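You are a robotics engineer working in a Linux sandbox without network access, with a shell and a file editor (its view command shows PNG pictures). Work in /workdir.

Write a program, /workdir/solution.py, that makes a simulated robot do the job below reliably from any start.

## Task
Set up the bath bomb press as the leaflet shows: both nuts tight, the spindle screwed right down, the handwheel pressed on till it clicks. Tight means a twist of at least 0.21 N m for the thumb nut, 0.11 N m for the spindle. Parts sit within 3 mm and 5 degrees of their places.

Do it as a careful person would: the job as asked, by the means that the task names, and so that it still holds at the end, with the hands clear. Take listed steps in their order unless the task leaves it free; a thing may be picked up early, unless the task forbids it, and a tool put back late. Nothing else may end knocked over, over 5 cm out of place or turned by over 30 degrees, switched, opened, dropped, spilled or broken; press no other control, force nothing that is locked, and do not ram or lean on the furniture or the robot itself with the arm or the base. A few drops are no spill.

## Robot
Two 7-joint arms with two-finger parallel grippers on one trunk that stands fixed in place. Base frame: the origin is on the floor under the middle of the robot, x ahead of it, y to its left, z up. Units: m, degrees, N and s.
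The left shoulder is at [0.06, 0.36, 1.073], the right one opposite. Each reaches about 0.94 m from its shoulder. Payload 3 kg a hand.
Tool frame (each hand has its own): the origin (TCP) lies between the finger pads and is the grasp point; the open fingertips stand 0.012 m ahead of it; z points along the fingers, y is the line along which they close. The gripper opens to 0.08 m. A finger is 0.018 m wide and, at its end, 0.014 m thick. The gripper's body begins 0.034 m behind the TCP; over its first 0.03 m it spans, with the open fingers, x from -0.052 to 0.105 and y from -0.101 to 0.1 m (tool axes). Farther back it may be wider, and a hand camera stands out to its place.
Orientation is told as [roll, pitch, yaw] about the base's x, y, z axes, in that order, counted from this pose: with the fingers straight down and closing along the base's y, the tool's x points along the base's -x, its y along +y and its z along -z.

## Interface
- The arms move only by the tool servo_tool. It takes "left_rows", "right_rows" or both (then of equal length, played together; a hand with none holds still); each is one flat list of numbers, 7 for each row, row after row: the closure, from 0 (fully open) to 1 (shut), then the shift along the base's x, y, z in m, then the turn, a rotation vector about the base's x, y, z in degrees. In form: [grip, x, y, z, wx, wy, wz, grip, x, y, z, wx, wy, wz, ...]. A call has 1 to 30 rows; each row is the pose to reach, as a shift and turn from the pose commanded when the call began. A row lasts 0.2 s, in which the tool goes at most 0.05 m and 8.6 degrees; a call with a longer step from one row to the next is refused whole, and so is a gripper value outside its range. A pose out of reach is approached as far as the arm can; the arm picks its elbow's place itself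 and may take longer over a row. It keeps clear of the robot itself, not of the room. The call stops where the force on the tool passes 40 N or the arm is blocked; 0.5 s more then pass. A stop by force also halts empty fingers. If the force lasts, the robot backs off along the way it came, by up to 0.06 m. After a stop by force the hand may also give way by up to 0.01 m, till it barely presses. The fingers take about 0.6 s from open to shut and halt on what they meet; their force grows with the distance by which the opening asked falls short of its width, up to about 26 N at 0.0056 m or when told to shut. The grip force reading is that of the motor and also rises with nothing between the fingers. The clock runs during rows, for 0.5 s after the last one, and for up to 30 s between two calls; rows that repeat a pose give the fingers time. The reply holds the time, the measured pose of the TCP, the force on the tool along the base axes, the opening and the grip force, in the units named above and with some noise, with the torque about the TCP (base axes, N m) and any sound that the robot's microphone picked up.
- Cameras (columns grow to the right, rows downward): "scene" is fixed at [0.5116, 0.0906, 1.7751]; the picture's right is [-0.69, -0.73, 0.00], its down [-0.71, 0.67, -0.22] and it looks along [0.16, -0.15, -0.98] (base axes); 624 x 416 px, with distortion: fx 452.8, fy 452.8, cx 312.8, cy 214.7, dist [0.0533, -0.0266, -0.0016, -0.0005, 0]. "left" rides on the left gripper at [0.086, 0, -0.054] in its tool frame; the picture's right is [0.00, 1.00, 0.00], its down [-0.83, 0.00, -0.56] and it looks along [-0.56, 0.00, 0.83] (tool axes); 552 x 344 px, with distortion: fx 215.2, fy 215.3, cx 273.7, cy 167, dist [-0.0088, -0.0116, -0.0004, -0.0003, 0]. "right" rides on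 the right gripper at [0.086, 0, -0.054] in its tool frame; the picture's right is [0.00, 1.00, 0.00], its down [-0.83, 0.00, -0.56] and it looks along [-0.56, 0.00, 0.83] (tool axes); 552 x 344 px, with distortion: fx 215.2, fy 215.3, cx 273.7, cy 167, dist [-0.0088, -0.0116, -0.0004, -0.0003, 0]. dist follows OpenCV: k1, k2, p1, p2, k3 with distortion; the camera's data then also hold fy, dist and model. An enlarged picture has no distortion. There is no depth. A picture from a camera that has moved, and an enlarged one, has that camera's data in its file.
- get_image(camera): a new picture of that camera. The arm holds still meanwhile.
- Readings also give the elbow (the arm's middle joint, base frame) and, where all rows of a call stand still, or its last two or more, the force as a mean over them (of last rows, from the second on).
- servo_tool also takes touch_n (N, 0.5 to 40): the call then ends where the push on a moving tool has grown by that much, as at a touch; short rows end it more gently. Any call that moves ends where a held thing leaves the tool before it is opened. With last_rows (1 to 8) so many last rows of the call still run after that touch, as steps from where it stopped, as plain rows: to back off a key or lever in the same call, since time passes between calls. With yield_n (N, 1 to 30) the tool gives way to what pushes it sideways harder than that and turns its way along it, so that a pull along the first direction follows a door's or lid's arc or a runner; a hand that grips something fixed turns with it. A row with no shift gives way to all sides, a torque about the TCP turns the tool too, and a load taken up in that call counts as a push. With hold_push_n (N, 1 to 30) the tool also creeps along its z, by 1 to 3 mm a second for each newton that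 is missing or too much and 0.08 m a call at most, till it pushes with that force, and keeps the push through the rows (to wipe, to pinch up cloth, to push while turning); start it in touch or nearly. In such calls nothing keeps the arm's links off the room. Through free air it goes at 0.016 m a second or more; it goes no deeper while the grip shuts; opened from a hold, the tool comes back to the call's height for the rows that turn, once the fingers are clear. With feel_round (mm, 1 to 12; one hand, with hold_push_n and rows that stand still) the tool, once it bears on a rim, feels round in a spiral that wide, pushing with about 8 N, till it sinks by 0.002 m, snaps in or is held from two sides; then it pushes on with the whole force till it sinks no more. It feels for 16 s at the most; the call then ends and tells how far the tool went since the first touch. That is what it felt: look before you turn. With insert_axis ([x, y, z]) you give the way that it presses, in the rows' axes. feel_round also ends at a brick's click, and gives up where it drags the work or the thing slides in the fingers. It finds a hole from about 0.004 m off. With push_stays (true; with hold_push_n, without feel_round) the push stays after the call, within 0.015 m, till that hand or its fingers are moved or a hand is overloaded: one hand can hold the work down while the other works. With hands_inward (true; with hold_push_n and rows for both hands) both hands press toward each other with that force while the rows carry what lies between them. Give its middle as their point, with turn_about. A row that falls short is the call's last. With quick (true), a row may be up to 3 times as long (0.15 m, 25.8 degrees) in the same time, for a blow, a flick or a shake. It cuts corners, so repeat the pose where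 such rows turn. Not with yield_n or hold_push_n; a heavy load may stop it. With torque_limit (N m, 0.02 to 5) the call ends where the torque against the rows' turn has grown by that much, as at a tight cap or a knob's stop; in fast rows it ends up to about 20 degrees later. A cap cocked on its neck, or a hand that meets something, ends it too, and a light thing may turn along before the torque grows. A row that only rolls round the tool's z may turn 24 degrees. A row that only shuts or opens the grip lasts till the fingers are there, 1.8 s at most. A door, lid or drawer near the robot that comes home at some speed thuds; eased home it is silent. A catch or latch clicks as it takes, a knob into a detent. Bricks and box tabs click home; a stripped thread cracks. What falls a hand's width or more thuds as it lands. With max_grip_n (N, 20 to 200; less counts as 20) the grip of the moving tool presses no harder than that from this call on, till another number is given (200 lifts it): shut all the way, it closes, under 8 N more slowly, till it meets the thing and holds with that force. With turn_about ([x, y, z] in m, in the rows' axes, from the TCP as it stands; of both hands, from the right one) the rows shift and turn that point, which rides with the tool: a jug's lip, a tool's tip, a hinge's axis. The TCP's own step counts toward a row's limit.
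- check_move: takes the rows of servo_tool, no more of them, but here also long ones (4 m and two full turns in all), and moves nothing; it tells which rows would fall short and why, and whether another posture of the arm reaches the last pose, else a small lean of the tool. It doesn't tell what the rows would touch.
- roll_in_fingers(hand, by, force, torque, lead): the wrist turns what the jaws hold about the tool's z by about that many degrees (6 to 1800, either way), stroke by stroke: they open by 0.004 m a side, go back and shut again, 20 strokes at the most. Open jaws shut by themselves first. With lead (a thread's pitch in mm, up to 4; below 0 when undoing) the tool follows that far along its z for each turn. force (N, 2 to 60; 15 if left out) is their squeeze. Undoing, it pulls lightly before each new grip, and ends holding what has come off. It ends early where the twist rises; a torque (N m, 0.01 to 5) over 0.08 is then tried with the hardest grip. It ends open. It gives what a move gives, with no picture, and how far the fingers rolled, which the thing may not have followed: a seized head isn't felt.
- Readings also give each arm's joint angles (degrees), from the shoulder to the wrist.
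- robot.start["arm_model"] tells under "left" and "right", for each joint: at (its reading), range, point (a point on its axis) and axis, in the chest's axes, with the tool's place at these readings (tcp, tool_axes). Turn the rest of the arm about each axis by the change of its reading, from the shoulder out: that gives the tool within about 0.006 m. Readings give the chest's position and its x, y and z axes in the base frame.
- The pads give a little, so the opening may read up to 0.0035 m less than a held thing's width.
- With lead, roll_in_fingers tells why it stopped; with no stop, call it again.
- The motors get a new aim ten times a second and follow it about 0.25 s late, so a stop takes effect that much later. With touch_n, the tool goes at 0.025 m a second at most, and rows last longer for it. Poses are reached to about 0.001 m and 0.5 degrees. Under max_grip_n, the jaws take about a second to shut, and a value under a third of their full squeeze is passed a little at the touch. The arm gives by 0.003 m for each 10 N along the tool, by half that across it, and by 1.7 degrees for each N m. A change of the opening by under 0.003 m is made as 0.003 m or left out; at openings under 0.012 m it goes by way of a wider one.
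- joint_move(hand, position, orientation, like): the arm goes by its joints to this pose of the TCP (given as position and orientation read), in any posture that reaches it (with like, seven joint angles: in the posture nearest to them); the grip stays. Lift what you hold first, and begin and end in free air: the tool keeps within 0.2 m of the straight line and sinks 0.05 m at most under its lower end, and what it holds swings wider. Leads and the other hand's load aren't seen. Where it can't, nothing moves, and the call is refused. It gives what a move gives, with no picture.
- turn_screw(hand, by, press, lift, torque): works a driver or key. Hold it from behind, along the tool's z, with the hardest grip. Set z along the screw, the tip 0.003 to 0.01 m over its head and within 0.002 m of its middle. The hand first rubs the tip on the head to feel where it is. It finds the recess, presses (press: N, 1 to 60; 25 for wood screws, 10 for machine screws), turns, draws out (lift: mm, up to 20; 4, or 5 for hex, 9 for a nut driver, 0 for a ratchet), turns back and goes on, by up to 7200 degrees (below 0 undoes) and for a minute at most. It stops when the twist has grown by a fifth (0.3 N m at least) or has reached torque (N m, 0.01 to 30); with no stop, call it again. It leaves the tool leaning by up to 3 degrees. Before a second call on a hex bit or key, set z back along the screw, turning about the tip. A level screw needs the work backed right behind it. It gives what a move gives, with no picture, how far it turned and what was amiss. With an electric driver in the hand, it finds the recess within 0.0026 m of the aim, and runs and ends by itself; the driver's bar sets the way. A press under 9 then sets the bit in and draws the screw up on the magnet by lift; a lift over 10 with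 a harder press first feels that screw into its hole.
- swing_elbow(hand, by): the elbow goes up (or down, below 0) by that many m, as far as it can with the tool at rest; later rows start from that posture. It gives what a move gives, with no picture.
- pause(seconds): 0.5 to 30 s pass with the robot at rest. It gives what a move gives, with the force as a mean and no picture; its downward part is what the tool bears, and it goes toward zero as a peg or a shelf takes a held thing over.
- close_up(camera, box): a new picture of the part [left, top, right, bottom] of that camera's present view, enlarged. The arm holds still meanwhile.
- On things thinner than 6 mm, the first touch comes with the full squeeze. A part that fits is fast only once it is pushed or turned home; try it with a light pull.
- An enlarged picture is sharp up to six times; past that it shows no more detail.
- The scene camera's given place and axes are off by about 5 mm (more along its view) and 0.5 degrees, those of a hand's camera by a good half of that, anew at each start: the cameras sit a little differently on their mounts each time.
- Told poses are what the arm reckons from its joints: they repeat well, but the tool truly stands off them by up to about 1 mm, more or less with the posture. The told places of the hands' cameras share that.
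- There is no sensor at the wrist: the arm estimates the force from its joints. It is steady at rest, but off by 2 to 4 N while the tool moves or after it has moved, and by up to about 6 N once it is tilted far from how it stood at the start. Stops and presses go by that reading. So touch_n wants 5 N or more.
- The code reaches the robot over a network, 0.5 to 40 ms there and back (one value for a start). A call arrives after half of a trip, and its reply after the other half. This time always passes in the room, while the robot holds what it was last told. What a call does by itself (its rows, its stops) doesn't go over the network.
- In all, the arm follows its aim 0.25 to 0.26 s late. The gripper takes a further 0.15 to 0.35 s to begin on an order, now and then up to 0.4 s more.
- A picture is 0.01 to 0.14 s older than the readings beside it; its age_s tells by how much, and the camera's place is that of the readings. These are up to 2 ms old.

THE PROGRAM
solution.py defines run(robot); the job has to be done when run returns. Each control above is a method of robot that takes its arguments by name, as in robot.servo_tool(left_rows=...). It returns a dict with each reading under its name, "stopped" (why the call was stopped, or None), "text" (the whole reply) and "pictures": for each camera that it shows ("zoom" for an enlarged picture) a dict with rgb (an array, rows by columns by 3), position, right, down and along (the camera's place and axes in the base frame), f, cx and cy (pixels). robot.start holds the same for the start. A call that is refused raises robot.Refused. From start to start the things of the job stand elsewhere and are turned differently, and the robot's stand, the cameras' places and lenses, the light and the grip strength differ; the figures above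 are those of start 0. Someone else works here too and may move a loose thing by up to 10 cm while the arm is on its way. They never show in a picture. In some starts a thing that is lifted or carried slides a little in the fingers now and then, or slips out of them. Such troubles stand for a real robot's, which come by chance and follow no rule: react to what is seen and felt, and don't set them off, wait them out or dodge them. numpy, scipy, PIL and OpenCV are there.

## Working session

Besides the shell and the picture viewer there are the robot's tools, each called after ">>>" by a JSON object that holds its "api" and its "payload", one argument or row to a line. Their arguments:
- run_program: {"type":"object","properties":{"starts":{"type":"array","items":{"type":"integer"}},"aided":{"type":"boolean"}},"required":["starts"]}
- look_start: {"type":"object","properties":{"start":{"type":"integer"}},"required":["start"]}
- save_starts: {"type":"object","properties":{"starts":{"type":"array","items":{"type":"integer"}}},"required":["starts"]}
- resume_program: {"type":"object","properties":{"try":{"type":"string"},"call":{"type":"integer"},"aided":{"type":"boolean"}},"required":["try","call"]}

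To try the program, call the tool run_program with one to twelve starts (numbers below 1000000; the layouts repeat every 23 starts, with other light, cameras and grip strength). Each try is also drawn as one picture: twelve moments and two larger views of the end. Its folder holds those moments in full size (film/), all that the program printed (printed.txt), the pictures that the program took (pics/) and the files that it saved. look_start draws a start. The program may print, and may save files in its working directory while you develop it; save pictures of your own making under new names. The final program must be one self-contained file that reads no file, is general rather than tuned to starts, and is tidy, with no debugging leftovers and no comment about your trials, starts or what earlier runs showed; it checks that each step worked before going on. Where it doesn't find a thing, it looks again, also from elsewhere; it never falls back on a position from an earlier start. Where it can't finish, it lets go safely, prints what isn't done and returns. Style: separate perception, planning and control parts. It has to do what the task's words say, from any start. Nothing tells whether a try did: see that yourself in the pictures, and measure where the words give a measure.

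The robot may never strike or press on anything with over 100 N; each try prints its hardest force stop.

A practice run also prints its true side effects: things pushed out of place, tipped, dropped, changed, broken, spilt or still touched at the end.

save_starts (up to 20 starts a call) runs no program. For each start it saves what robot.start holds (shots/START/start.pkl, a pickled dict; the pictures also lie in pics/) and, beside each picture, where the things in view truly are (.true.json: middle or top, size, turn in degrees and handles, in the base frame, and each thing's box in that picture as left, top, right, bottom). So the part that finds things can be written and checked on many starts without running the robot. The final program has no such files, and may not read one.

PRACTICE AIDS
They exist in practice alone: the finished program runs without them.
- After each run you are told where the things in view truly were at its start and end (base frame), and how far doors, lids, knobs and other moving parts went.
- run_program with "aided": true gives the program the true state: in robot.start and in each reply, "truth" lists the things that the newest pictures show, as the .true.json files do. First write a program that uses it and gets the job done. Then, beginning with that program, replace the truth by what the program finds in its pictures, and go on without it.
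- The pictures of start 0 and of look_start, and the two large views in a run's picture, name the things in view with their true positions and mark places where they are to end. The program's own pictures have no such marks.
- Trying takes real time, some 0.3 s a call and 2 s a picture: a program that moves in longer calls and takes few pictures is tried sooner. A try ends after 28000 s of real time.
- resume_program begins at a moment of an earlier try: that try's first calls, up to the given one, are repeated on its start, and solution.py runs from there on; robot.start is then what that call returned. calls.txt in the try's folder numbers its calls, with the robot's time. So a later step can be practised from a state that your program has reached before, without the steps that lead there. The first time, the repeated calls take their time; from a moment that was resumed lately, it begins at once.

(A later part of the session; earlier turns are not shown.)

View /tmp/m.png

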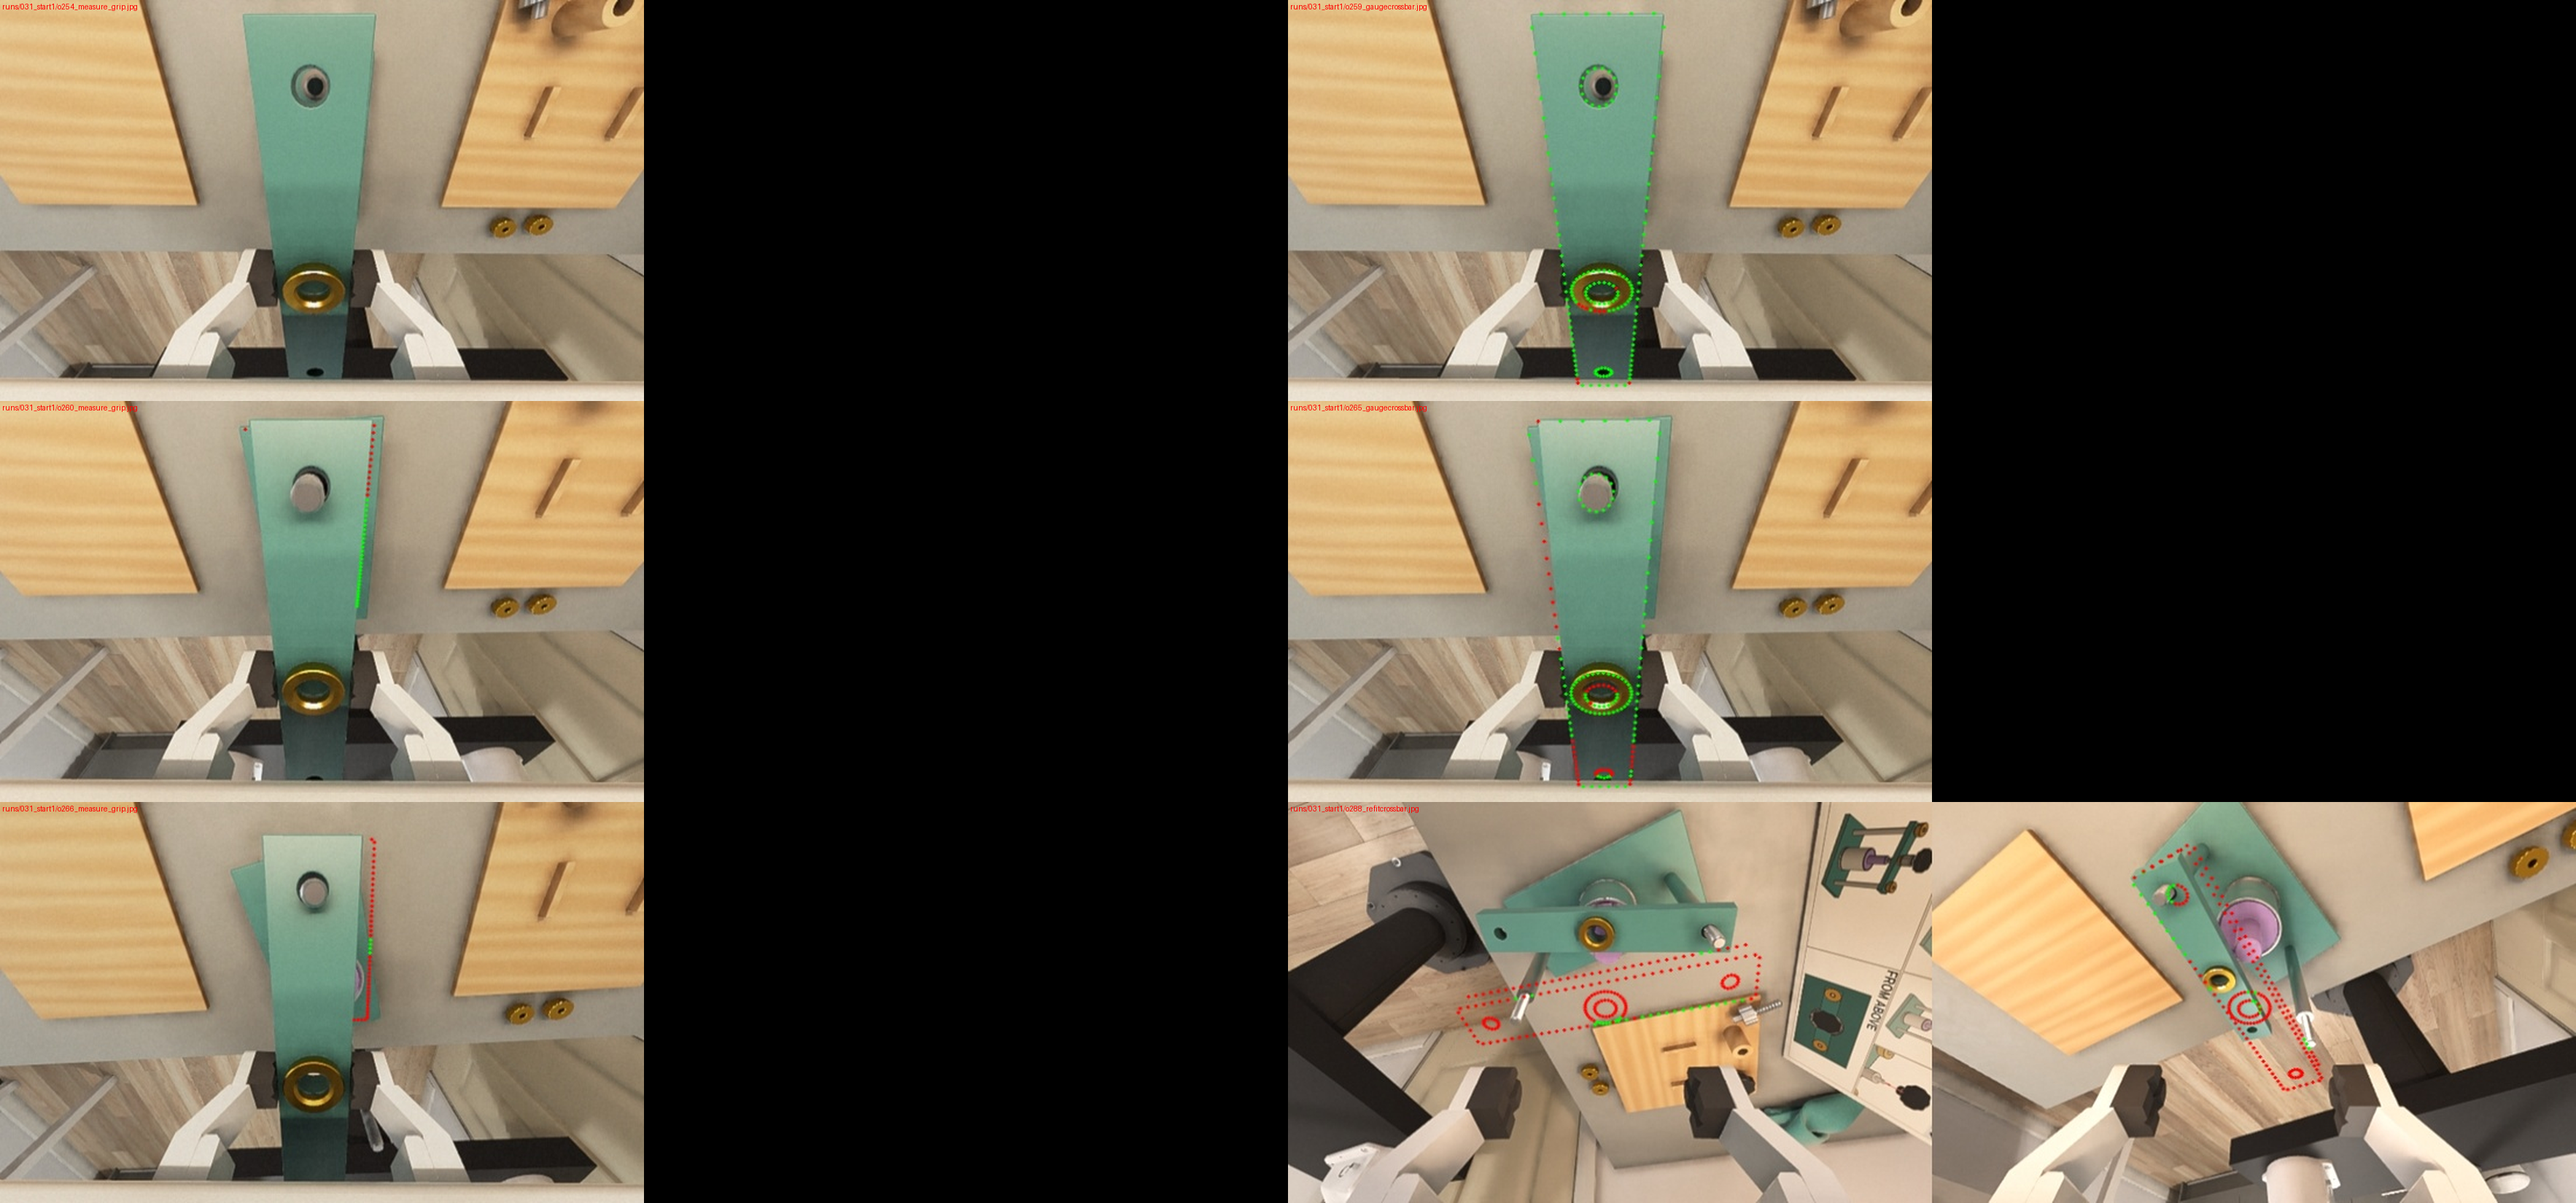

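```bash
cd /workdir && cat src/p2_models.py | sed -n 1,170p
```

```text
# ======================================================================================
# Models: solids and edges of the parts, in millimetres from the middle of their base
# ======================================================================================

TABLE = 0.74
WORK_AREA = (0.50, 1.02, -0.75, 0.75)


def circle(radius, z, face=1, wall=1, x=0, lobes=(0, 0), step=2.5):
    """An edge as points, tangents and the normals of the two faces that meet there."""
    angle = spaced(0, 360, min(30, np.degrees(step / radius)))
    out, along = toward(angle), toward(angle + 90)
    count, depth = lobes
    phase = np.radians(count * angle)[:, None]
    tangents = unit(radius * along - depth * count * np.sin(phase) * out)
    points = x * X + (radius + depth * np.cos(phase)) * out + z * Z
    return np.stack([points * MM, tangents, np.tile(face * Z, (len(out), 1)), wall * np.cross(tangents, Z)], 1)


def line(start, end, first, second, step):
    start, end = np.array(start, float), np.array(end, float)
    along = unit(end - start)
    return np.array([[(start + s * along) * MM, along, first, second] for s in spaced(0, length(end - start), step)])


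def rectangle(half_x, half_y, z, face=1, x=0, step=5):
    corners = np.array([(-1, -1, 1), (1, -1, 1), (1, 1, 1), (-1, 1, 1)]) * (half_x, half_y, z) + x * X
    return np.vstack([line(corners[k - 1], corners[k], face * Z, np.cross(unit(corners[k] - corners[k - 1]), Z), step)
                      for k in range(4)])


def flank(radius, low, high, x=0, step=2.5):
    """The outline of a cylinder's side, as rows of a point on the axis and the radius."""
    return MM * np.array([(x, 0, z, radius) for z in spaced(low, high, step)])


class Shape:
    """What a kind of thing looks like and how much room it takes.

    tilts: the leans at which it may be found; None for things that always lie flat.
    period: the turn about z after which it looks the same; 0 for round things.
    dull: only its outline shows, not its creases.
    grain: ridges that help to spot it, though their exact places aren't known.
    """

    def __init__(self, name, solids, edges=(), flanks=(), colour=None, tilts=None, period=0, dull=False, grain=()):
        self.name, self.solids, self.colour = name, solids, colour
        self.tilts, self.period, self.dull = tilts, period, dull
        self.edges = np.vstack([np.zeros((0, 4, 3)), *edges])
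        self.flanks = np.vstack([np.zeros((0, 4)), *flanks])
        every = max(1, (len(self.edges) + 2 * len(self.flanks)) // 80)
        self.rough = np.vstack([self.edges[::every], *grain]), self.flanks[::every]
        corners = np.vstack([solid.skin(0.05)[0] for solid in solids])
        self.centre = (corners.min(0) + corners.max(0)) / 2
        self.radius = length(corners - self.centre).max()
        self.skin = np.vstack([solid.skin(max(6 * MM, self.radius / 10))[0] for solid in solids])
        self.body = solids[0].skin(self.radius / 3)

    def distance(self, points):
        return np.min([solid.distance(points) for solid in self.solids], 0)

    def outline(self, eyes, rough=False):
        """For each eye: the edge points, their tangents, and which of them face it."""
        edges, flanks = self.rough if rough else (self.edges, self.flanks)
        points, tangents, first, second = np.moveaxis(edges, 1, 0)
        facing = [eyes @ normals.T > dot(normals, points) for normals in (first, second)]
        facing = facing[0] ^ facing[1] if self.dull else facing[0] | facing[1]
        middles, radii = flanks[:, :3], flanks[:, 3:]
        level = (eyes[:, None] - middles) * (1, 1, 0)
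        cosine = np.minimum(radii / (length(level)[..., None] + 1e-9), 1)
        near = middles + radii * cosine * unit(level)
        aside = radii * np.sqrt(1 - cosine ** 2) * np.cross(Z, unit(level))
        points = np.concatenate([np.broadcast_to(points, (len(eyes), *points.shape)), near + aside, near - aside], 1)
        tangents = np.vstack([tangents, np.tile(Z, (2 * len(middles), 1))])
        return points, tangents, np.hstack([facing, np.ones((len(eyes), 2 * len(middles)), bool)])


class Thing:
    """A shape at a pose."""

    def __init__(self, shape, pose):
        self.shape, self.pose = shape, pose

    @property
    def centre(self):
        return to_world(self.pose, self.shape.centre)

    def distance(self, points):
        return self.shape.distance(to_local(self.pose, points))

    def hides(self, points, eye):
        points, eye = to_local(self.pose, points), to_local(self.pose, eye)
        ray = unit(eye - points)
        close = length(np.cross(self.shape.centre - points, ray)) < self.shape.radius
        hidden = np.zeros(len(points), bool)
        if close.any():
            hidden[close] = np.any([solid.hides(points[close], eye, 0.5 * MM) for solid in self.shape.solids], 0)
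        return hidden


POSTS = (-72, 72)
STAND = Shape(
    'stand',
    [Block(0, 12.3, (-100, 100, -55, 55)), Round(31.5, 12.3, 19.4, bore=26),
     *(Round(7, 12.3, 135, x=x) for x in POSTS), *(Round(4, 135, 164.5, x=x) for x in POSTS)],
    [rectangle(100, 55, 12.3), circle(31.5, 19.3), circle(26, 19.3, wall=-1),
     *(circle(radius, z, x=x, step=2) for x in POSTS for radius, z in ((7, 135), (3, 165)))],
    [*(flank(7, 45, 135, x, step=4) for x in POSTS), *(flank(4, 136, 163, x, step=2) for x in POSTS)],
    colour='teal', period=180)
CUP = Shape(
    'cup', [Round(25.5, 0, 31, bore=23), Round(23, 0, 5)],
    [circle(25.5, 0, face=-1), circle(25.3, 31.3), circle(23, 32, wall=-1)], [flank(25.5, 1, 30)],
    colour='pink', tilts=(0, 20, 90, 180))
SLEEVE = Shape(
    'sleeve', [Round(29.5, 0, 57, bore=26)],
    [circle(29.5, 0, face=-1), circle(29.4, 57.5), circle(26, 56.7, wall=-1)], [flank(29.5, 1, 56, step=4)],
    tilts=(0, 18, 90))
PLUNGER = Shape(
    'plunger', [Round(25.5, 0, 31.5), Round(11, 31.5, 72.5)],
    [circle(25.5, 0, face=-1), circle(25.5, 31.5), circle(10.4, 73, step=2)], [flank(25.5, 1, 30), flank(11, 33, 71)],
    colour='purple', tilts=(0, 18, 90))
CROSSBAR = Shape(
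    'crossbar', [Block(0, 12, (-87, 87, -15, 15)), Round(11.8, 12, 16.4, bore=6.2)],
    [rectangle(87, 15, 12), rectangle(87, 15, 0, face=-1), circle(11.8, 16.2, step=2), circle(6.2, 16.8, wall=-1, step=2),
     *(circle(4.5, 12, wall=-1, x=x, step=2) for x in POSTS)],
    colour='teal', tilts=(0,), period=180)
NUT = Shape(
    'thumb nut', [Round(14.6, 5.5, 15, bore=4.2), Round(8.5, 0, 5.5, bore=4.2)],
    [circle(14.6, 15), circle(14.6, 5.5, face=-1), circle(4.3, 15, wall=-1, step=1.5), circle(8.5, 0, face=-1)],
    [flank(14.6, 6, 14.5)], colour='brass', tilts=(0, 25, 55, 90, 155, 180))
SPINDLE = Shape(
    'spindle', [Round(13.8, 36, 52), Round(5.7, 0.5, 36), Round(5, 52, 63.5)],
    [circle(13.8, 36, face=-1), circle(13.8, 52), circle(4.4, 64), circle(4.4, 0, face=-1)],
    [flank(5.5, 1, 35, step=2), flank(13.8, 36, 52, step=2), flank(5, 52, 63, step=2)], tilts=(90,),
    grain=[*(line(13.8 * out + 39 * Z, 13.8 * out + 49 * Z, out, out, 5) for out in toward(np.arange(0, 360, 30))),
           *(circle(5, z, face=0)[::2] for z in range(4, 34, 4))])
WHEEL = Shape(
    'handwheel', [Round(25.5, 14.5, 25.3), Round(11.5, 0, 14.5)],
    [circle(25.5, 25.3, lobes=(8, 1.3)), circle(25.5, 14.5, face=-1, lobes=(8, 1.3)), circle(11.5, 0, face=-1)],
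    [flank(26, 15, 25), flank(11.5, 0, 14)], colour='black', tilts=(0, 20, 45, 90, 160, 180), period=45, dull=True)
BOARD = Shape(
    'board', [Block(0, 10, (-115, 115, -120, 120))], [rectangle(115, 120, 9.5, step=8)], colour='wood', period=180)
RAILS = Shape('rails', [Block(10, 20, (x - 4, x + 4, -26, 26)) for x in (-45, 45)])
RAIL_HEIGHT = 0.010
HOLDER = Shape('holder', [Round(13.5, 10, 50)], [circle(13.5, 50), circle(6.5, 50, wall=-1)], colour='wood')
HOLDER_ON_BOARD = shift([-0.055, 0.080, 0])
PLATES = (BOARD.solids[0], STAND.solids[0])
LEAFLET = Shape(
    'leaflet', [Block(0, 265, (-210, 210, -96, 96), (-210, 210, -2, 2))],
    [line((-210, -96, 2), (210, -96, 2), Z, -Y, 10),
     *(line((x, -96, 2), (x, -30, 184), Z, -Y, 10) for x in (-210, 210))], period=360)
TABLE_EDGE = Shape('table edge', [Block(-30, 0, (0, 30, -500, 500))], [line((0, -500, 0), (0, 500, 0), Z, -X, 12)])
WALL = Shape('wall', [Block(0, 800, (-600, 700, -100, 0))], [line((30, 0, 0), (650, 0, 0), Z, Y, 12)])

FINGER = Shape('finger', [Block(-8, 12.5, (-9, 9, 0, 15), (-9, 9, 0, 14)),
                          Block(-34, -8, (-10.5, 10.5, 11, 27), (-9, 9, 0, 15))])
PALM = Shape('palm', [Block(-100, -34, (-32, 32, -101, 101), (-20, 20, -101, 101)),
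                      Block(-78, -34, (66, 106, -20, 20)), Block(-112, -78, (20, 70, -15, 15), (55, 100, -15, 15)),
                      Block(-82, -38, (-52, -25, -16, 16)), Round(46, -160, -100), Block(-150, -115, (-25, 25, 40, 85))])
LINK = Shape('link', [Round(65, -65, 65)])


def fingers(tool, opening):
    return [Thing(FINGER, tool @ about(Z, side) @ shift(opening / 2 * Y)) for side in (0, 180)]
```

```bash
cd /workdir && cat src/p3_perception.py
```

```text
# ======================================================================================
# Perception
# ======================================================================================

# Bounds on log(red / green), log(blue / green) and log(green), against the table's grey.
COLOURS = {
    'teal': ((-2, -0.09), (-0.25, 0.25), (-2, 2)),
    'pink': ((0.29, 2), (-0.10, 0.25), (-2, 2)),
    'purple': ((0.05, 0.5), (0.15, 2), (-2, 2)),
    'brass': ((-0.2, 1), (-4, -0.56), (-2, 2)),
    'wood': ((0, 0.45), (-0.55, -0.14), (-1, 2)),
    'black': ((-0.25, 0.2), (-0.16, 0.2), (-4, -0.36)),
}
CLIPPED = 0.98

# How far a pose may be from its guess: shifts (m) and turns (degrees) along three axes.
FLAT = np.array([0.05, 0.05, 0.2 * MM, 0.03, 0.03, 30])
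LOOSE = np.array([0.02, 0.02, 0.01, 20, 20, 20])
HELD = np.array([4 * MM, 0.3 * MM, 4 * MM, 0.7, 8, 1])
GUIDE = np.array([1.5 * MM, 1.5 * MM, 0.2 * MM, 0.05, 0.05, 0.5])
ON_THREAD = np.array([0.5 * MM, 0.5 * MM, 2 * MM, 0.05, 0.05, 0.5])
FIXED = np.array([0.01 * MM, 0.01 * MM, 0.01 * MM, 0.01, 0.01, 0.01])
MOUNT = np.array([2.5 * MM, 2.5 * MM, 4 * MM, 0.3, 0.3, 0.3])
RADIANS = np.array([1, 1, 1] + [np.pi / 180] * 3)

Match = namedtuple('Match', 'edges colour count')
Sighting = namedtuple('Sighting', 'points gradients offsets strengths scales')


def moved(pose, twist, point):
    return shift(twist[:3]) @ turn_in_place(pose, twist[3:], point)


def sample(image, pixels):
    """The image's values at these pixels; zero outside it."""
    height, width = image.shape[:2]
    column, row = np.moveaxis(np.rint(np.clip(pixels, -1, 9999)).astype(int), -1, 0)
    inside = (column >= 0) & (row >= 0) & (column < width) & (row < height)
    values = image.reshape(height * width, -1)[np.where(inside, row * width + column, 0)]
    return values * inside[..., None], inside


class Camera:
    """What is learnt about a hand camera: the error of its mount, and its colour cast."""

    def __init__(self):
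        self.mount = np.zeros(6)
        self.grey = np.zeros(3)

    def balance(self, views):
        spots = grid(np.arange(0.6, 0.95, 0.01), np.arange(-0.6, 0.6, 0.01), [TABLE])
        seen = [sample(view.logs[:240], view.project(spots)[0]) for view in views]
        logs = np.vstack([values[inside] for values, inside in seen])
        warmth = logs[:, 0] - logs[:, 2]
        low, high = np.percentile(warmth, [15, 50])
        self.grey = np.median(logs[(warmth >= low) & (warmth <= high)], 0)


class View:
    """An undistorted picture from a hand camera."""

    def __init__(self, picture, camera, tool, opening):
        self.camera, self.tool = camera, tool
        self.hands = fingers(tool, opening)
        left, _, right = np.linalg.svd(np.transpose([picture[key] for key in ('right', 'down', 'along')]))
        self.told = shift(picture['position'])
        self.told[:3, :3] = left @ right
        self.focal, self.middle = picture['f'], np.array([picture['cx'], picture['cy']])
        self.rgb = picture['rgb']
        self.image = cv2.GaussianBlur(np.sqrt(self.rgb.astype(np.float32) / 255), (0, 0), 0.8)
        self.glare = self.image[..., 1] > CLIPPED
        self.heeded = np.ones(self.rgb.shape[:2], np.uint8)
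        self.maps = {}

    @property
    def logs(self):
        return np.log(255 * self.image ** 2 + 8)

    @property
    def pose(self):
        return self.told @ shift(self.camera.mount[:3]) @ turn(self.camera.mount[3:])

    def project(self, points):
        local = to_local(self.pose, points)
        depth = np.maximum(local[..., 2:], 1e-3)
        return self.focal * local[..., :2] / depth + self.middle, depth[..., 0]

    def scale(self, point):
        """Pixels to a metre at this point."""
        return self.focal / max(0.05, self.project(point)[1])

    def shows(self, point):
        return bool(sample(self.image, self.project(point)[0])[1])

    def without(self, things, colour=None, outlined=()):
        """A copy whose maps leave out these things and this colour; of plates and the outlined, the outline only."""
        view = copy.copy(self)
        view.heeded, view.maps = self.heeded.copy(), {}
        if colour:
            patches = cv2.blur(self.colour_map(colour), (9, 9)) > 0.6
            view.heeded[cv2.dilate(patches.astype(np.uint8), np.ones((15, 15))) > 0] = 0
        for thing in (*things, *self.hands):
            for solid in thing.shape.solids:
                pixels, depth = self.project(to_world(thing.pose, solid.skin(min(0.03, thing.shape.radius / 5))[0]))
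                if (depth > 0.02).sum() < 3:
                    continue
                hull = cv2.convexHull(np.rint(pixels[depth > 0.02]).astype(np.int32))
                cv2.polylines(view.heeded, [hull], True, 0, 5)
                if solid not in PLATES and thing not in outlined:
                    cv2.fillConvexPoly(view.heeded, hull, 0)
        return view

    def edge_map(self, blur):
        """Edges as vectors of twice their normal's angle, spread over some pixels."""
        level = max(0, round(2 * np.log2(blur)))
        if 'edges' not in self.maps:
            dx, dy = (cv2.Sobel(self.image, cv2.CV_32F, *order) / 4 for order in ((1, 0), (0, 1)))
            doubled = np.dstack([dot(dx, dx) - dot(dy, dy), 2 * dot(dx, dy)])
            power = length(doubled)
            angle = np.arctan2(doubled[..., 1], doubled[..., 0]) / 2
            rows, columns = np.indices(power.shape, np.float32)
            beside = [cv2.remap(power, columns + s * np.cos(angle), rows + s * np.sin(angle), cv2.INTER_LINEAR)
                      for s in (-1, 1)]
            ridge = (power >= np.maximum(*beside)) * self.heeded
            self.maps['edges'] = doubled * (ridge / (power + 0.05 ** 2))[..., None]
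        if level not in self.maps:
            sigma = 2 ** (level / 2)
            field = cv2.GaussianBlur(self.maps['edges'], (0, 0), sigma) * np.float32(2.5 * sigma)
            self.maps[level] = field / np.maximum(length(field), 1)[..., None]
        return self.maps[level]

    def colour_map(self, colour):
        """How much each pixel has this colour. Steel has none, and shows by its edges."""
        if colour is None:
            return length(self.edge_map(1))
        if colour not in self.maps:
            red, green, blue = np.moveaxis(self.logs - self.camera.grey, -1, 0)
            unseen_red = 0.25 * ((self.image[..., 0] > CLIPPED) & ~self.glare)
            margins = [np.minimum(value + extra - low, high - value) for value, extra, (low, high)
                       in zip((red - green, blue - green, green), (unseen_red, 0, 0), COLOURS[colour])]
            self.maps[colour] = np.clip(0.5 + np.min(margins, 0) / 0.08, 0, 1).astype(np.float32) * self.heeded
        return self.maps[colour]

    def nearest_edges(self, pixels, normals, reach):
        """How far along each normal the likeliest edge lies, and how strong it is."""
        half = int(np.clip(3 * reach.max(), 4, 60))
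        steps = np.arange(-half - 2, half + 3)
        along = normals[:, ::-1] * (1, -1)
        profile = 0
        for aside in (-2, 0, 2):
            spots = ((pixels + aside * along)[:, None] + normals[:, None] * steps[:, None]).astype(np.float32)
            profile = profile + cv2.remap(self.image, spots, None, cv2.INTER_LINEAR, borderMode=cv2.BORDER_REPLICATE) / 3
        slope = length(profile[:, 2:] - profile[:, :-2])
        before, here, after = slope[:, :-2], slope[:, 1:-1], slope[:, 2:]
        steps = steps[2:-2]
        score = ((here >= before) & (here >= after)) * here ** 2 / (here ** 2 + 0.04 ** 2)
        score = score * np.exp(-0.5 * (steps / reach[:, None]) ** 2)
        best = np.arange(len(pixels)), score.argmax(1)
        between = 0.5 * (before - after)[best] / np.minimum((before - 2 * here + after)[best], -1e-6)
        return steps[best[1]] + np.clip(between, -0.5, 0.5), score[best]

    def unhidden(self, points, things):
        eye = origin(self.pose)
        seen = sample(self.image[4:-4, 4:-4, :1], self.project(points)[0] - 4)[1]
        for thing in (*things, *self.hands):
            if seen.any():
                seen[seen] = ~thing.hides(points[seen], eye)
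        return seen

    def sight(self, thing, others, reach):
        """Pairs the thing's visible edge points with edges in the picture."""
        pose = self.pose
        points, tangents, facing = thing.shape.outline(to_local(thing.pose, origin(pose))[None])
        points, tangents = to_world(thing.pose, points[facing]), tangents[facing[0]] @ thing.pose[:3, :3].T
        seen = self.unhidden(points, [thing, *others])
        if not seen.any():
            return None
        points, tangents = points[seen], tangents[seen]
        pixels, depth = self.project(points)
        across = np.cross(points - origin(pose), tangents) @ pose[:3, :3]
        across /= length(across[:, :2])[:, None] + 1e-12
        scales = self.focal / depth
        offsets, strengths = self.nearest_edges(pixels, across[:, :2], np.maximum(reach * scales, 1.2))
        return Sighting(points, scales[:, None] * across @ pose[:3, :3].T, offsets, strengths, scales)


def refine(things, views, others, spread, reaches=(4, 2.5, 1.5, 1, 0.7), axes=np.eye(4), cameras=()):
    """Moves the things till their edges lie on those in the views.

    spread holds each near its guess, along the given axes. reaches (mm) is how far to
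    look for edges in each round. The mounts of the listed cameras are corrected as well.
    """
    guesses = [(thing.pose, thing.centre) for thing in things]
    state = np.concatenate([np.zeros(6 * len(things)), *(camera.mount for camera in cameras)])
    prior = np.diag(np.concatenate([np.tile(spread, len(things)), np.tile(MOUNT, len(cameras))]) ** -2.0)
    basis = axes[:3, :3]
    for reach in reaches:
        slopes, offsets, weights, noises = [], [], [], []
        for view in views:
            for k, thing in enumerate(things):
                seen = view.sight(thing, [other for other in (*things, *others) if other is not thing], reach * MM)
                if seen is None:
                    continue
                slope = np.zeros((len(seen.points), len(state) // 6, 2, 3))
                slope[:, k] = np.stack([seen.gradients, np.cross(seen.points - thing.centre, seen.gradients)], 1) @ basis
                if view.camera in cameras:
                    lever = np.cross(seen.points - origin(view.pose), seen.gradients)
                    slot = len(things) + cameras.index(view.camera)
                    slope[:, slot] = -np.stack([seen.gradients, lever], 1) @ view.pose[:3, :3]
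                slopes.append(slope.reshape(len(slope), -1) * np.tile(RADIANS, len(state) // 6))
                offsets.append(seen.offsets)
                weights.append(seen.strengths)
                noises.append(np.hypot(0.6, 0.2 * reach * MM * seen.scales))
        if not slopes:
            return
        slope, offset, weight, noise = map(np.concatenate, (slopes, offsets, weights, noises))
        step, trust = np.zeros(len(state)), np.ones(len(offset))
        for _ in range(5):
            weighted = slope.T * (0.15 * weight * trust / noise ** 2)
            step = np.linalg.solve(weighted @ slope + prior, weighted @ offset - prior @ state)
            trust = 1 / (1 + ((offset - slope @ step) / noise) ** 2)
        state = state + step
        twists = state.reshape(-1, 6)
        for thing, (pose, centre), twist in zip(things, guesses, twists):
            thing.pose = moved(pose, (twist.reshape(2, 3) @ basis.T).ravel(), centre)
        for camera, twist in zip(cameras, twists[len(things):]):
            camera.mount = twist


def match(thing, views, others, reach=0.8):
    """The share of the thing's visible edges, and of its colour, that the views bear out."""
    others = [other for other in others if other is not thing]
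    strengths, coloured, heeded, visible = [np.zeros(0)], 0, 0, 0
    for view in views:
        seen = view.sight(thing, others, reach * MM)
        if seen is None:
            continue
        strengths.append(seen.strengths)
        if thing.shape.colour:
            points, normals = thing.shape.body
            points = to_world(thing.pose, points - MM * normals)
            facing = dot(unit(origin(view.pose) - points), normals @ thing.pose[:3, :3].T) > 0.3
            pixels = view.project(points[facing & view.unhidden(points, others)])[0]
            colour, glare, heed = (sample(layer, pixels)[0] for layer in (view.colour_map(thing.shape.colour), view.glare, view.heeded))
            coloured += np.maximum(colour, 0.5 * glare * heed).sum()
            heeded += heed.sum()
            visible += len(pixels)
    strengths = np.concatenate(strengths)
    colour = coloured / max(heeded, 0.35 * visible) if visible else 1.0
    return Match(strengths.sum() / (len(strengths) + 3), colour, len(strengths))


def agreement(shape, poses, views, blur):
    """A quick score for many poses of a shape, which ignores what hides what."""
    body, normals = (values[::max(1, len(values) // 30)] for values in shape.body)
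    scores = []
    for batch in np.array_split(poses, len(poses) // 2000 + 1):
        edges = colour = edge_count = colour_count = 0
        for view in views:
            to_camera = relative(view.pose, batch)
            eyes = -np.einsum('nji,nj->ni', to_camera[:, :3, :3], origin(to_camera))
            points, tangents, facing = shape.outline(eyes, rough=True)
            to_camera = to_camera.astype(np.float32)
            points = to_world(to_camera, points.astype(np.float32))
            tangents = tangents.astype(np.float32) @ np.swapaxes(to_camera[:, :3, :3], 1, 2)
            flat = points[..., :2] / np.maximum(points[..., 2:], 1e-3)
            du, dv = np.moveaxis(tangents[..., :2] - flat * tangents[..., 2:], -1, 0)
            field = view.edge_map(blur * view.scale(np.median(origin(poses), 0)))
            field = sample(field, view.focal * flat + view.middle)[0]
            response = (field[..., 0] * (dv * dv - du * du) - 2 * field[..., 1] * du * dv) / (du * du + dv * dv + 1e-9)
            edges, edge_count = edges + dot(response, facing), edge_count + facing.sum(1)
            if shape.colour:
                facing = eyes @ normals.T > dot(normals, body)
                points = to_world(to_camera, body - 2 * MM * normals)
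                pixels = view.focal * points[..., :2] / np.maximum(points[..., 2:], 1e-3) + view.middle
                colour = colour + dot(sample(view.colour_map(shape.colour), pixels)[0][..., 0], facing)
                colour_count = colour_count + facing.sum(1)
        scores.append(edges / (edge_count + 5) + 0.5 * colour / (colour_count + 1))
    return np.concatenate(scores)


def grounded(shape, turns):
    """These attitudes, as poses that rest on a level surface with the centre over its origin."""
    lowest = to_world(turns, shape.skin)[..., 2].min(1)
    return shift(-(turns[:, :3, :3] @ shape.centre) * (1, 1, 0) - lowest[:, None] * Z) @ turns


def attitudes(shape, step):
    """The ways a shape may be found resting."""
    fine = np.degrees(2 * step / shape.radius)
    rests = []
    for tilt in shape.tilts or (0,):
        ways = spaced(0, 360, fine / max(1e-3, np.sin(np.radians(tilt))))
        spins = spaced(0, shape.period, fine)
        rests += [about(Z, way) @ about(Y, tilt) @ about(Z, spin) for way in ways for spin in spins]
    rests = grounded(shape, np.array(rests))
    return np.concatenate([rests, shift(RAIL_HEIGHT * Z) @ rests]) if shape is CROSSBAR else rests


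def floor_under(points, things):
    """The height of the table, board or stand under these points."""
    floor = np.full(points.shape[:-1], TABLE)
    for thing in things:
        plate = thing.shape.solids[0]
        if plate in PLATES:
            over = plate.distance(to_local(thing.pose, points) * (1, 1, 0) + 5 * MM * Z) < 0
            floor[over] = TABLE + plate.levels[-1]
    return floor


def perches(things, area, step):
    """Points on the upper faces of these things, within an area."""
    points = [to_world(thing.pose, skin[normals[:, 2] > 0.9])
              for thing in things for skin, normals in (solid.skin(step) for solid in thing.shape.solids if solid not in PLATES)]
    points = np.vstack([np.zeros((0, 3)), *points])
    return points[((points[:, :2] > area[::2]) & (points[:, :2] < area[1::2])).all(1)]


def likely_spots(shape, views, area, known, step, press):
    """Free places on the table, the boards or the press where the views show something of the shape's kind."""
    spots = grid(np.arange(area[0], area[1], step), np.arange(area[2], area[3], step), [TABLE])
    if shape.tilts is None:
        if shape.colour is None:
            return spots
        middles = spots + 0.01 * Z
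    else:
        spots[:, 2] = floor_under(spots, known)
        spots = np.vstack([spots, perches(press, area, step)])
        middles = spots + (0.014 if shape is SPINDLE else 1.4 * shape.centre[2]) * Z
    total = count = 0
    for view in views:
        cue = cv2.GaussianBlur(view.colour_map(shape.colour), (0, 0), min(shape.radius / 4, 0.01) * view.scale(middles.mean(0)))
        values, inside = sample(cue, view.project(middles)[0])
        total, count = total + values[:, 0], count + inside
    cue = total / np.maximum(count, min(2, len(views)))
    for thing in known:
        if shape.tilts is None:
            cue[thing.distance(spots + 5 * MM * Z) < 0.04] = 0
        elif thing.shape not in (BOARD, STAND):
            cue[thing.distance(spots + 0.012 * Z) < 3 * MM] = 0
    best = np.argsort(-cue)[:2500 if press else 1500]
    least = 0.5 if shape is SPINDLE and not press else 0.25
    return spots[best[cue[best] > least * cue.max()]] if cue.max() > 0.1 else spots[:0]


def overlap(shape, poses, things):
    """By how much a shape at each of these poses sinks deeper into the things than the models are rough."""
    points = to_world(poses, shape.skin[::1 + len(shape.skin) // 100])
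    return np.max([np.zeros(len(poses)), *(-2 * MM - thing.distance(points).min(1) for thing in things)], 0)


def distinct(shape, poses, scores, count):
    """The best poses that differ from each other."""
    centres, chosen = to_world(poses, shape.centre[None])[:, 0], []
    scores = scores.copy()
    while len(chosen) < count and scores.max() > -9:
        best = scores.argmax()
        chosen.append(poses[best])
        alike = angle_between(axis_of(poses), axis_of(poses[best])) < 35
        if shape.period >= 180:
            alike &= np.abs(axis_of(poses, 0) @ axis_of(poses[best], 0)) > 0.9
        scores[alike & (length(centres - centres[best]) < 0.3 * shape.radius)] = -9
    return np.array(chosen)


def climb(shape, poses, views, step):
    """Improves each pose by trying small changes of it, ever finer."""
    random = np.random.default_rng(0)
    free = np.array([1, 1, 0.8, 0.25, 0.25, 1] if shape.tilts else [1, 1, 0, 0, 0, 1])
    for size in step * np.array([1, 0.8, 0.6, 0.45, 0.3]):
        twists = random.normal(size=(len(poses), 50, 6)) * free * 0.7 * np.repeat([size, np.degrees(size / shape.radius)], 3)
        twists[:, 0] = 0
        centres = to_world(poses, shape.centre[None])
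        trials = shift(twists[..., :3] + centres) @ turn(twists[..., 3:]) @ shift(-centres) @ poses[:, None]
        scores = agreement(shape, trials.reshape(-1, 4, 4), views, 0.7 * size).reshape(len(poses), -1)
        poses = trials[np.arange(len(poses)), scores.argmax(1)]
    return poses, scores.max(1)


def merit(thing, found, views):
    """Favours the pose that explains the most. Ridges fit many poses, so there the area covered counts."""
    value = (found.edges * min(1, 0.5 + found.colour) - 0.4) * np.sqrt(found.count)
    if thing.shape is SPINDLE:
        for view in views:
            scale = view.scale(thing.centre) * MM
            covered = view.heeded - view.without([thing]).heeded
            value += (covered * (view.colour_map(None) - 0.2)).sum() / scale ** 2 / 60
    return value


def convincing(found):
    return found.edges > 0.5 and found.colour > 0.3 and found.count >= 20


def absent(found):
    return found.edges < 0.42 and found.count >= 20


def unrest(thing, known):
    """How far a part floats over, or sinks into, whatever it could rest on."""
    points = to_world(thing.pose, thing.shape.skin)
    return abs(min([points[:, 2].min() - TABLE, *(other.distance(points).min() for other in known)]))


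def best_fit(shape, poses, views, known, step, spread, axes=np.eye(4), resting=False):
    """The best fitting thing that grows out of these poses; None if none convinces."""
    def grown(pose):
        thing = Thing(shape, pose)
        refine([thing], views, known, spread, np.array([0.6, 0.4, 0.3, 0.2, 0.15, 0.12]) * step / MM, axes)
        found = match(thing, views, known, step / MM / 6)
        doubt = 0.5 * max(0, unrest(thing, known) / MM - 3) if resting else 0
        return merit(thing, found, views) - doubt, thing, found

    _, thing, found = best = max(map(grown, poses), key=lambda fit: fit[0])
    if resting and shape in (NUT, WHEEL):
        disc = shape.solids[0]
        flipped = thing.pose @ shift((disc.low + disc.high) * Z) @ about(X, 180)
        _, thing, found = max(best, grown(flipped), key=lambda fit: fit[0])
    return thing if convincing(found) else None


def find(shape, views, known, area=WORK_AREA, guess=None, press=()):
    """Searches an area of the table for a thing of this shape; None if there is none.

    Where the press's parts are given, the search covers them too, as after a fall.
    """
    if not views:
        return None
    step = float(np.clip(shape.radius / 12, 5 * MM, 15 * MM))
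    outlined = [thing for thing in press if thing.shape is not shape]
    views = [view.without(known, 'teal' if shape.colour is None and shape.tilts and not press else None, outlined)
             for view in views]
    spots = likely_spots(shape, views, area, known, step, press)
    poses = [] if guess is None else [guess]
    if len(spots):
        rests = attitudes(shape, step)
        if shape is LEAFLET:
            rests = rests[axis_of(rests, 1)[:, 0] > 0.8]
        seeds = (shift(spots)[:, None] @ rests).reshape(-1, 4, 4)
        scores = agreement(shape, seeds, views, 0.8 * step)
        if press:
            best = np.argsort(-scores)[:3000]
            seeds, scores = seeds[best], scores[best] - 20 * overlap(shape, seeds[best], press)
        seeds, scores = climb(shape, distinct(shape, seeds, scores, 14), views, step)
        poses += list(distinct(shape, seeds, scores - 20 * overlap(shape, seeds, press), 5))
    found = poses and best_fit(shape, poses, views, known, step, LOOSE if shape.tilts else FLAT, resting=bool(shape.tilts))
    return found if found and overlap(shape, found.pose[None], press)[0] < 2 * MM else None


def refit(thing, views, known, spread, scatter=3 * MM, turns=(0,)):
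    """Measures a thing that is close to where it was; tells whether it was there."""
    others = [other for other in known if other is not thing]
    offsets = scatter * np.array([(0, 0, 0), X, -X, Y, -Y])
    poses = [shift(offset) @ thing.pose @ about(Z, angle) for angle in turns for offset in offsets]
    found = best_fit(thing.shape, poses, views, others, max(5 * MM, scatter), spread)
    if found:
        thing.pose = found.pose
    return bool(found)


def steadied(view, landmarks, others):
    """A copy of a view whose camera is placed by the landmarks in it."""
    view = copy.copy(view)
    view.told, view.camera = view.pose, copy.copy(view.camera)
    view.camera.mount = np.zeros(6)
    refine(landmarks, [view], others, FIXED, (3, 2, 1.5, 1, 0.7), cameras=[view.camera])
    return view


def gauge(held, views, known):
    """The held part's pose in the frame of the first view's tool, after any slide; None if it isn't seen."""
    views, tool, shape = [view.without([]) for view in views], views[0].tool, held.shape
    x, z, pitch, skew = grid(*[np.arange(-12, 13, 3) * MM] * 2, np.arange(-30, 31, 7.5),
                             np.arange(-24, 25, 12) if shape is SPINDLE else [0]).T
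    slides = tool @ shift(np.outer(x, X) + np.outer(z, Z)) @ about(Z, skew) @ about(Y, pitch) @ held.pose
    poses = [tool @ held.pose, *distinct(shape, slides, agreement(shape, slides, views, 2 * MM), 3)]
    found = best_fit(shape, poses, views, known, 5 * MM, HELD, tool)
    return found and relative(tool, found.pose)


def find_fixtures(boards, views):
    """The holder and the rails that one of the boards carries."""
    frames = np.array([board.pose @ about(Z, half) for board in boards for half in (0, 180)])
    frame = frames[agreement(HOLDER, frames @ HOLDER_ON_BOARD, views, 3 * MM).argmax()]
    holder = Thing(HOLDER, frame @ HOLDER_ON_BOARD)
    return [holder, Thing(RAILS, frame)] if refit(holder, views, [], FLAT) else []


def find_table_edge(views, limit):
    """The table's near edge, with the x axis of its pose pointing across the table."""
    x, yaw = grid(np.arange(limit - 0.25, limit, 0.005), np.arange(-15, 15.1, 0.5)).T
    poses = shift(np.outer(x, X) + TABLE * Z) @ about(Z, yaw)
    return Thing(TABLE_EDGE, poses[agreement(TABLE_EDGE, poses, views, 4 * MM).argmax()])


def find_wall(views, edge):
    """The wall that the table's right end stands against; of likely lines, the nearest."""
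    poses = edge.pose @ shift(np.outer(np.arange(-0.48, -0.9, -0.004), Y))
    scores = agreement(WALL, poses, views, 4 * MM)
    return Thing(WALL, poses[np.argmax(scores >= 0.7 * scores.max())])


def around(point, half):
    return point[0] - half, point[0] + half, point[1] - half, point[1] + half


class Scene:
    """Everything found so far, apart from what a hand holds."""

    def __init__(self):
        self.things, self.fitted = [], []
        self.stand = self.edge = None

    def add(self, thing):
        if thing:
            self.things.append(thing)
        return thing

    def forget(self, thing):
        self.things, self.fitted = self.others(thing), [part for part in self.fitted if part is not thing]

    @property
    def press(self):
        return [self.stand, *self.fitted]

    def others(self, thing):
        return [other for other in self.things if other is not thing]

    def loose(self, shape):
        return [thing for thing in self.things if thing.shape is shape and thing not in self.fitted]

    def riders(self, plate):
        """The things that rest on a board or on the stand."""
        return [thing for thing in self.others(plate)
                if thing.shape.solids[0] not in PLATES and floor_under(thing.centre[None], [plate])[0] > TABLE]

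    def carry(self, things, change):
        for thing in things:
            thing.pose = change @ thing.pose
```

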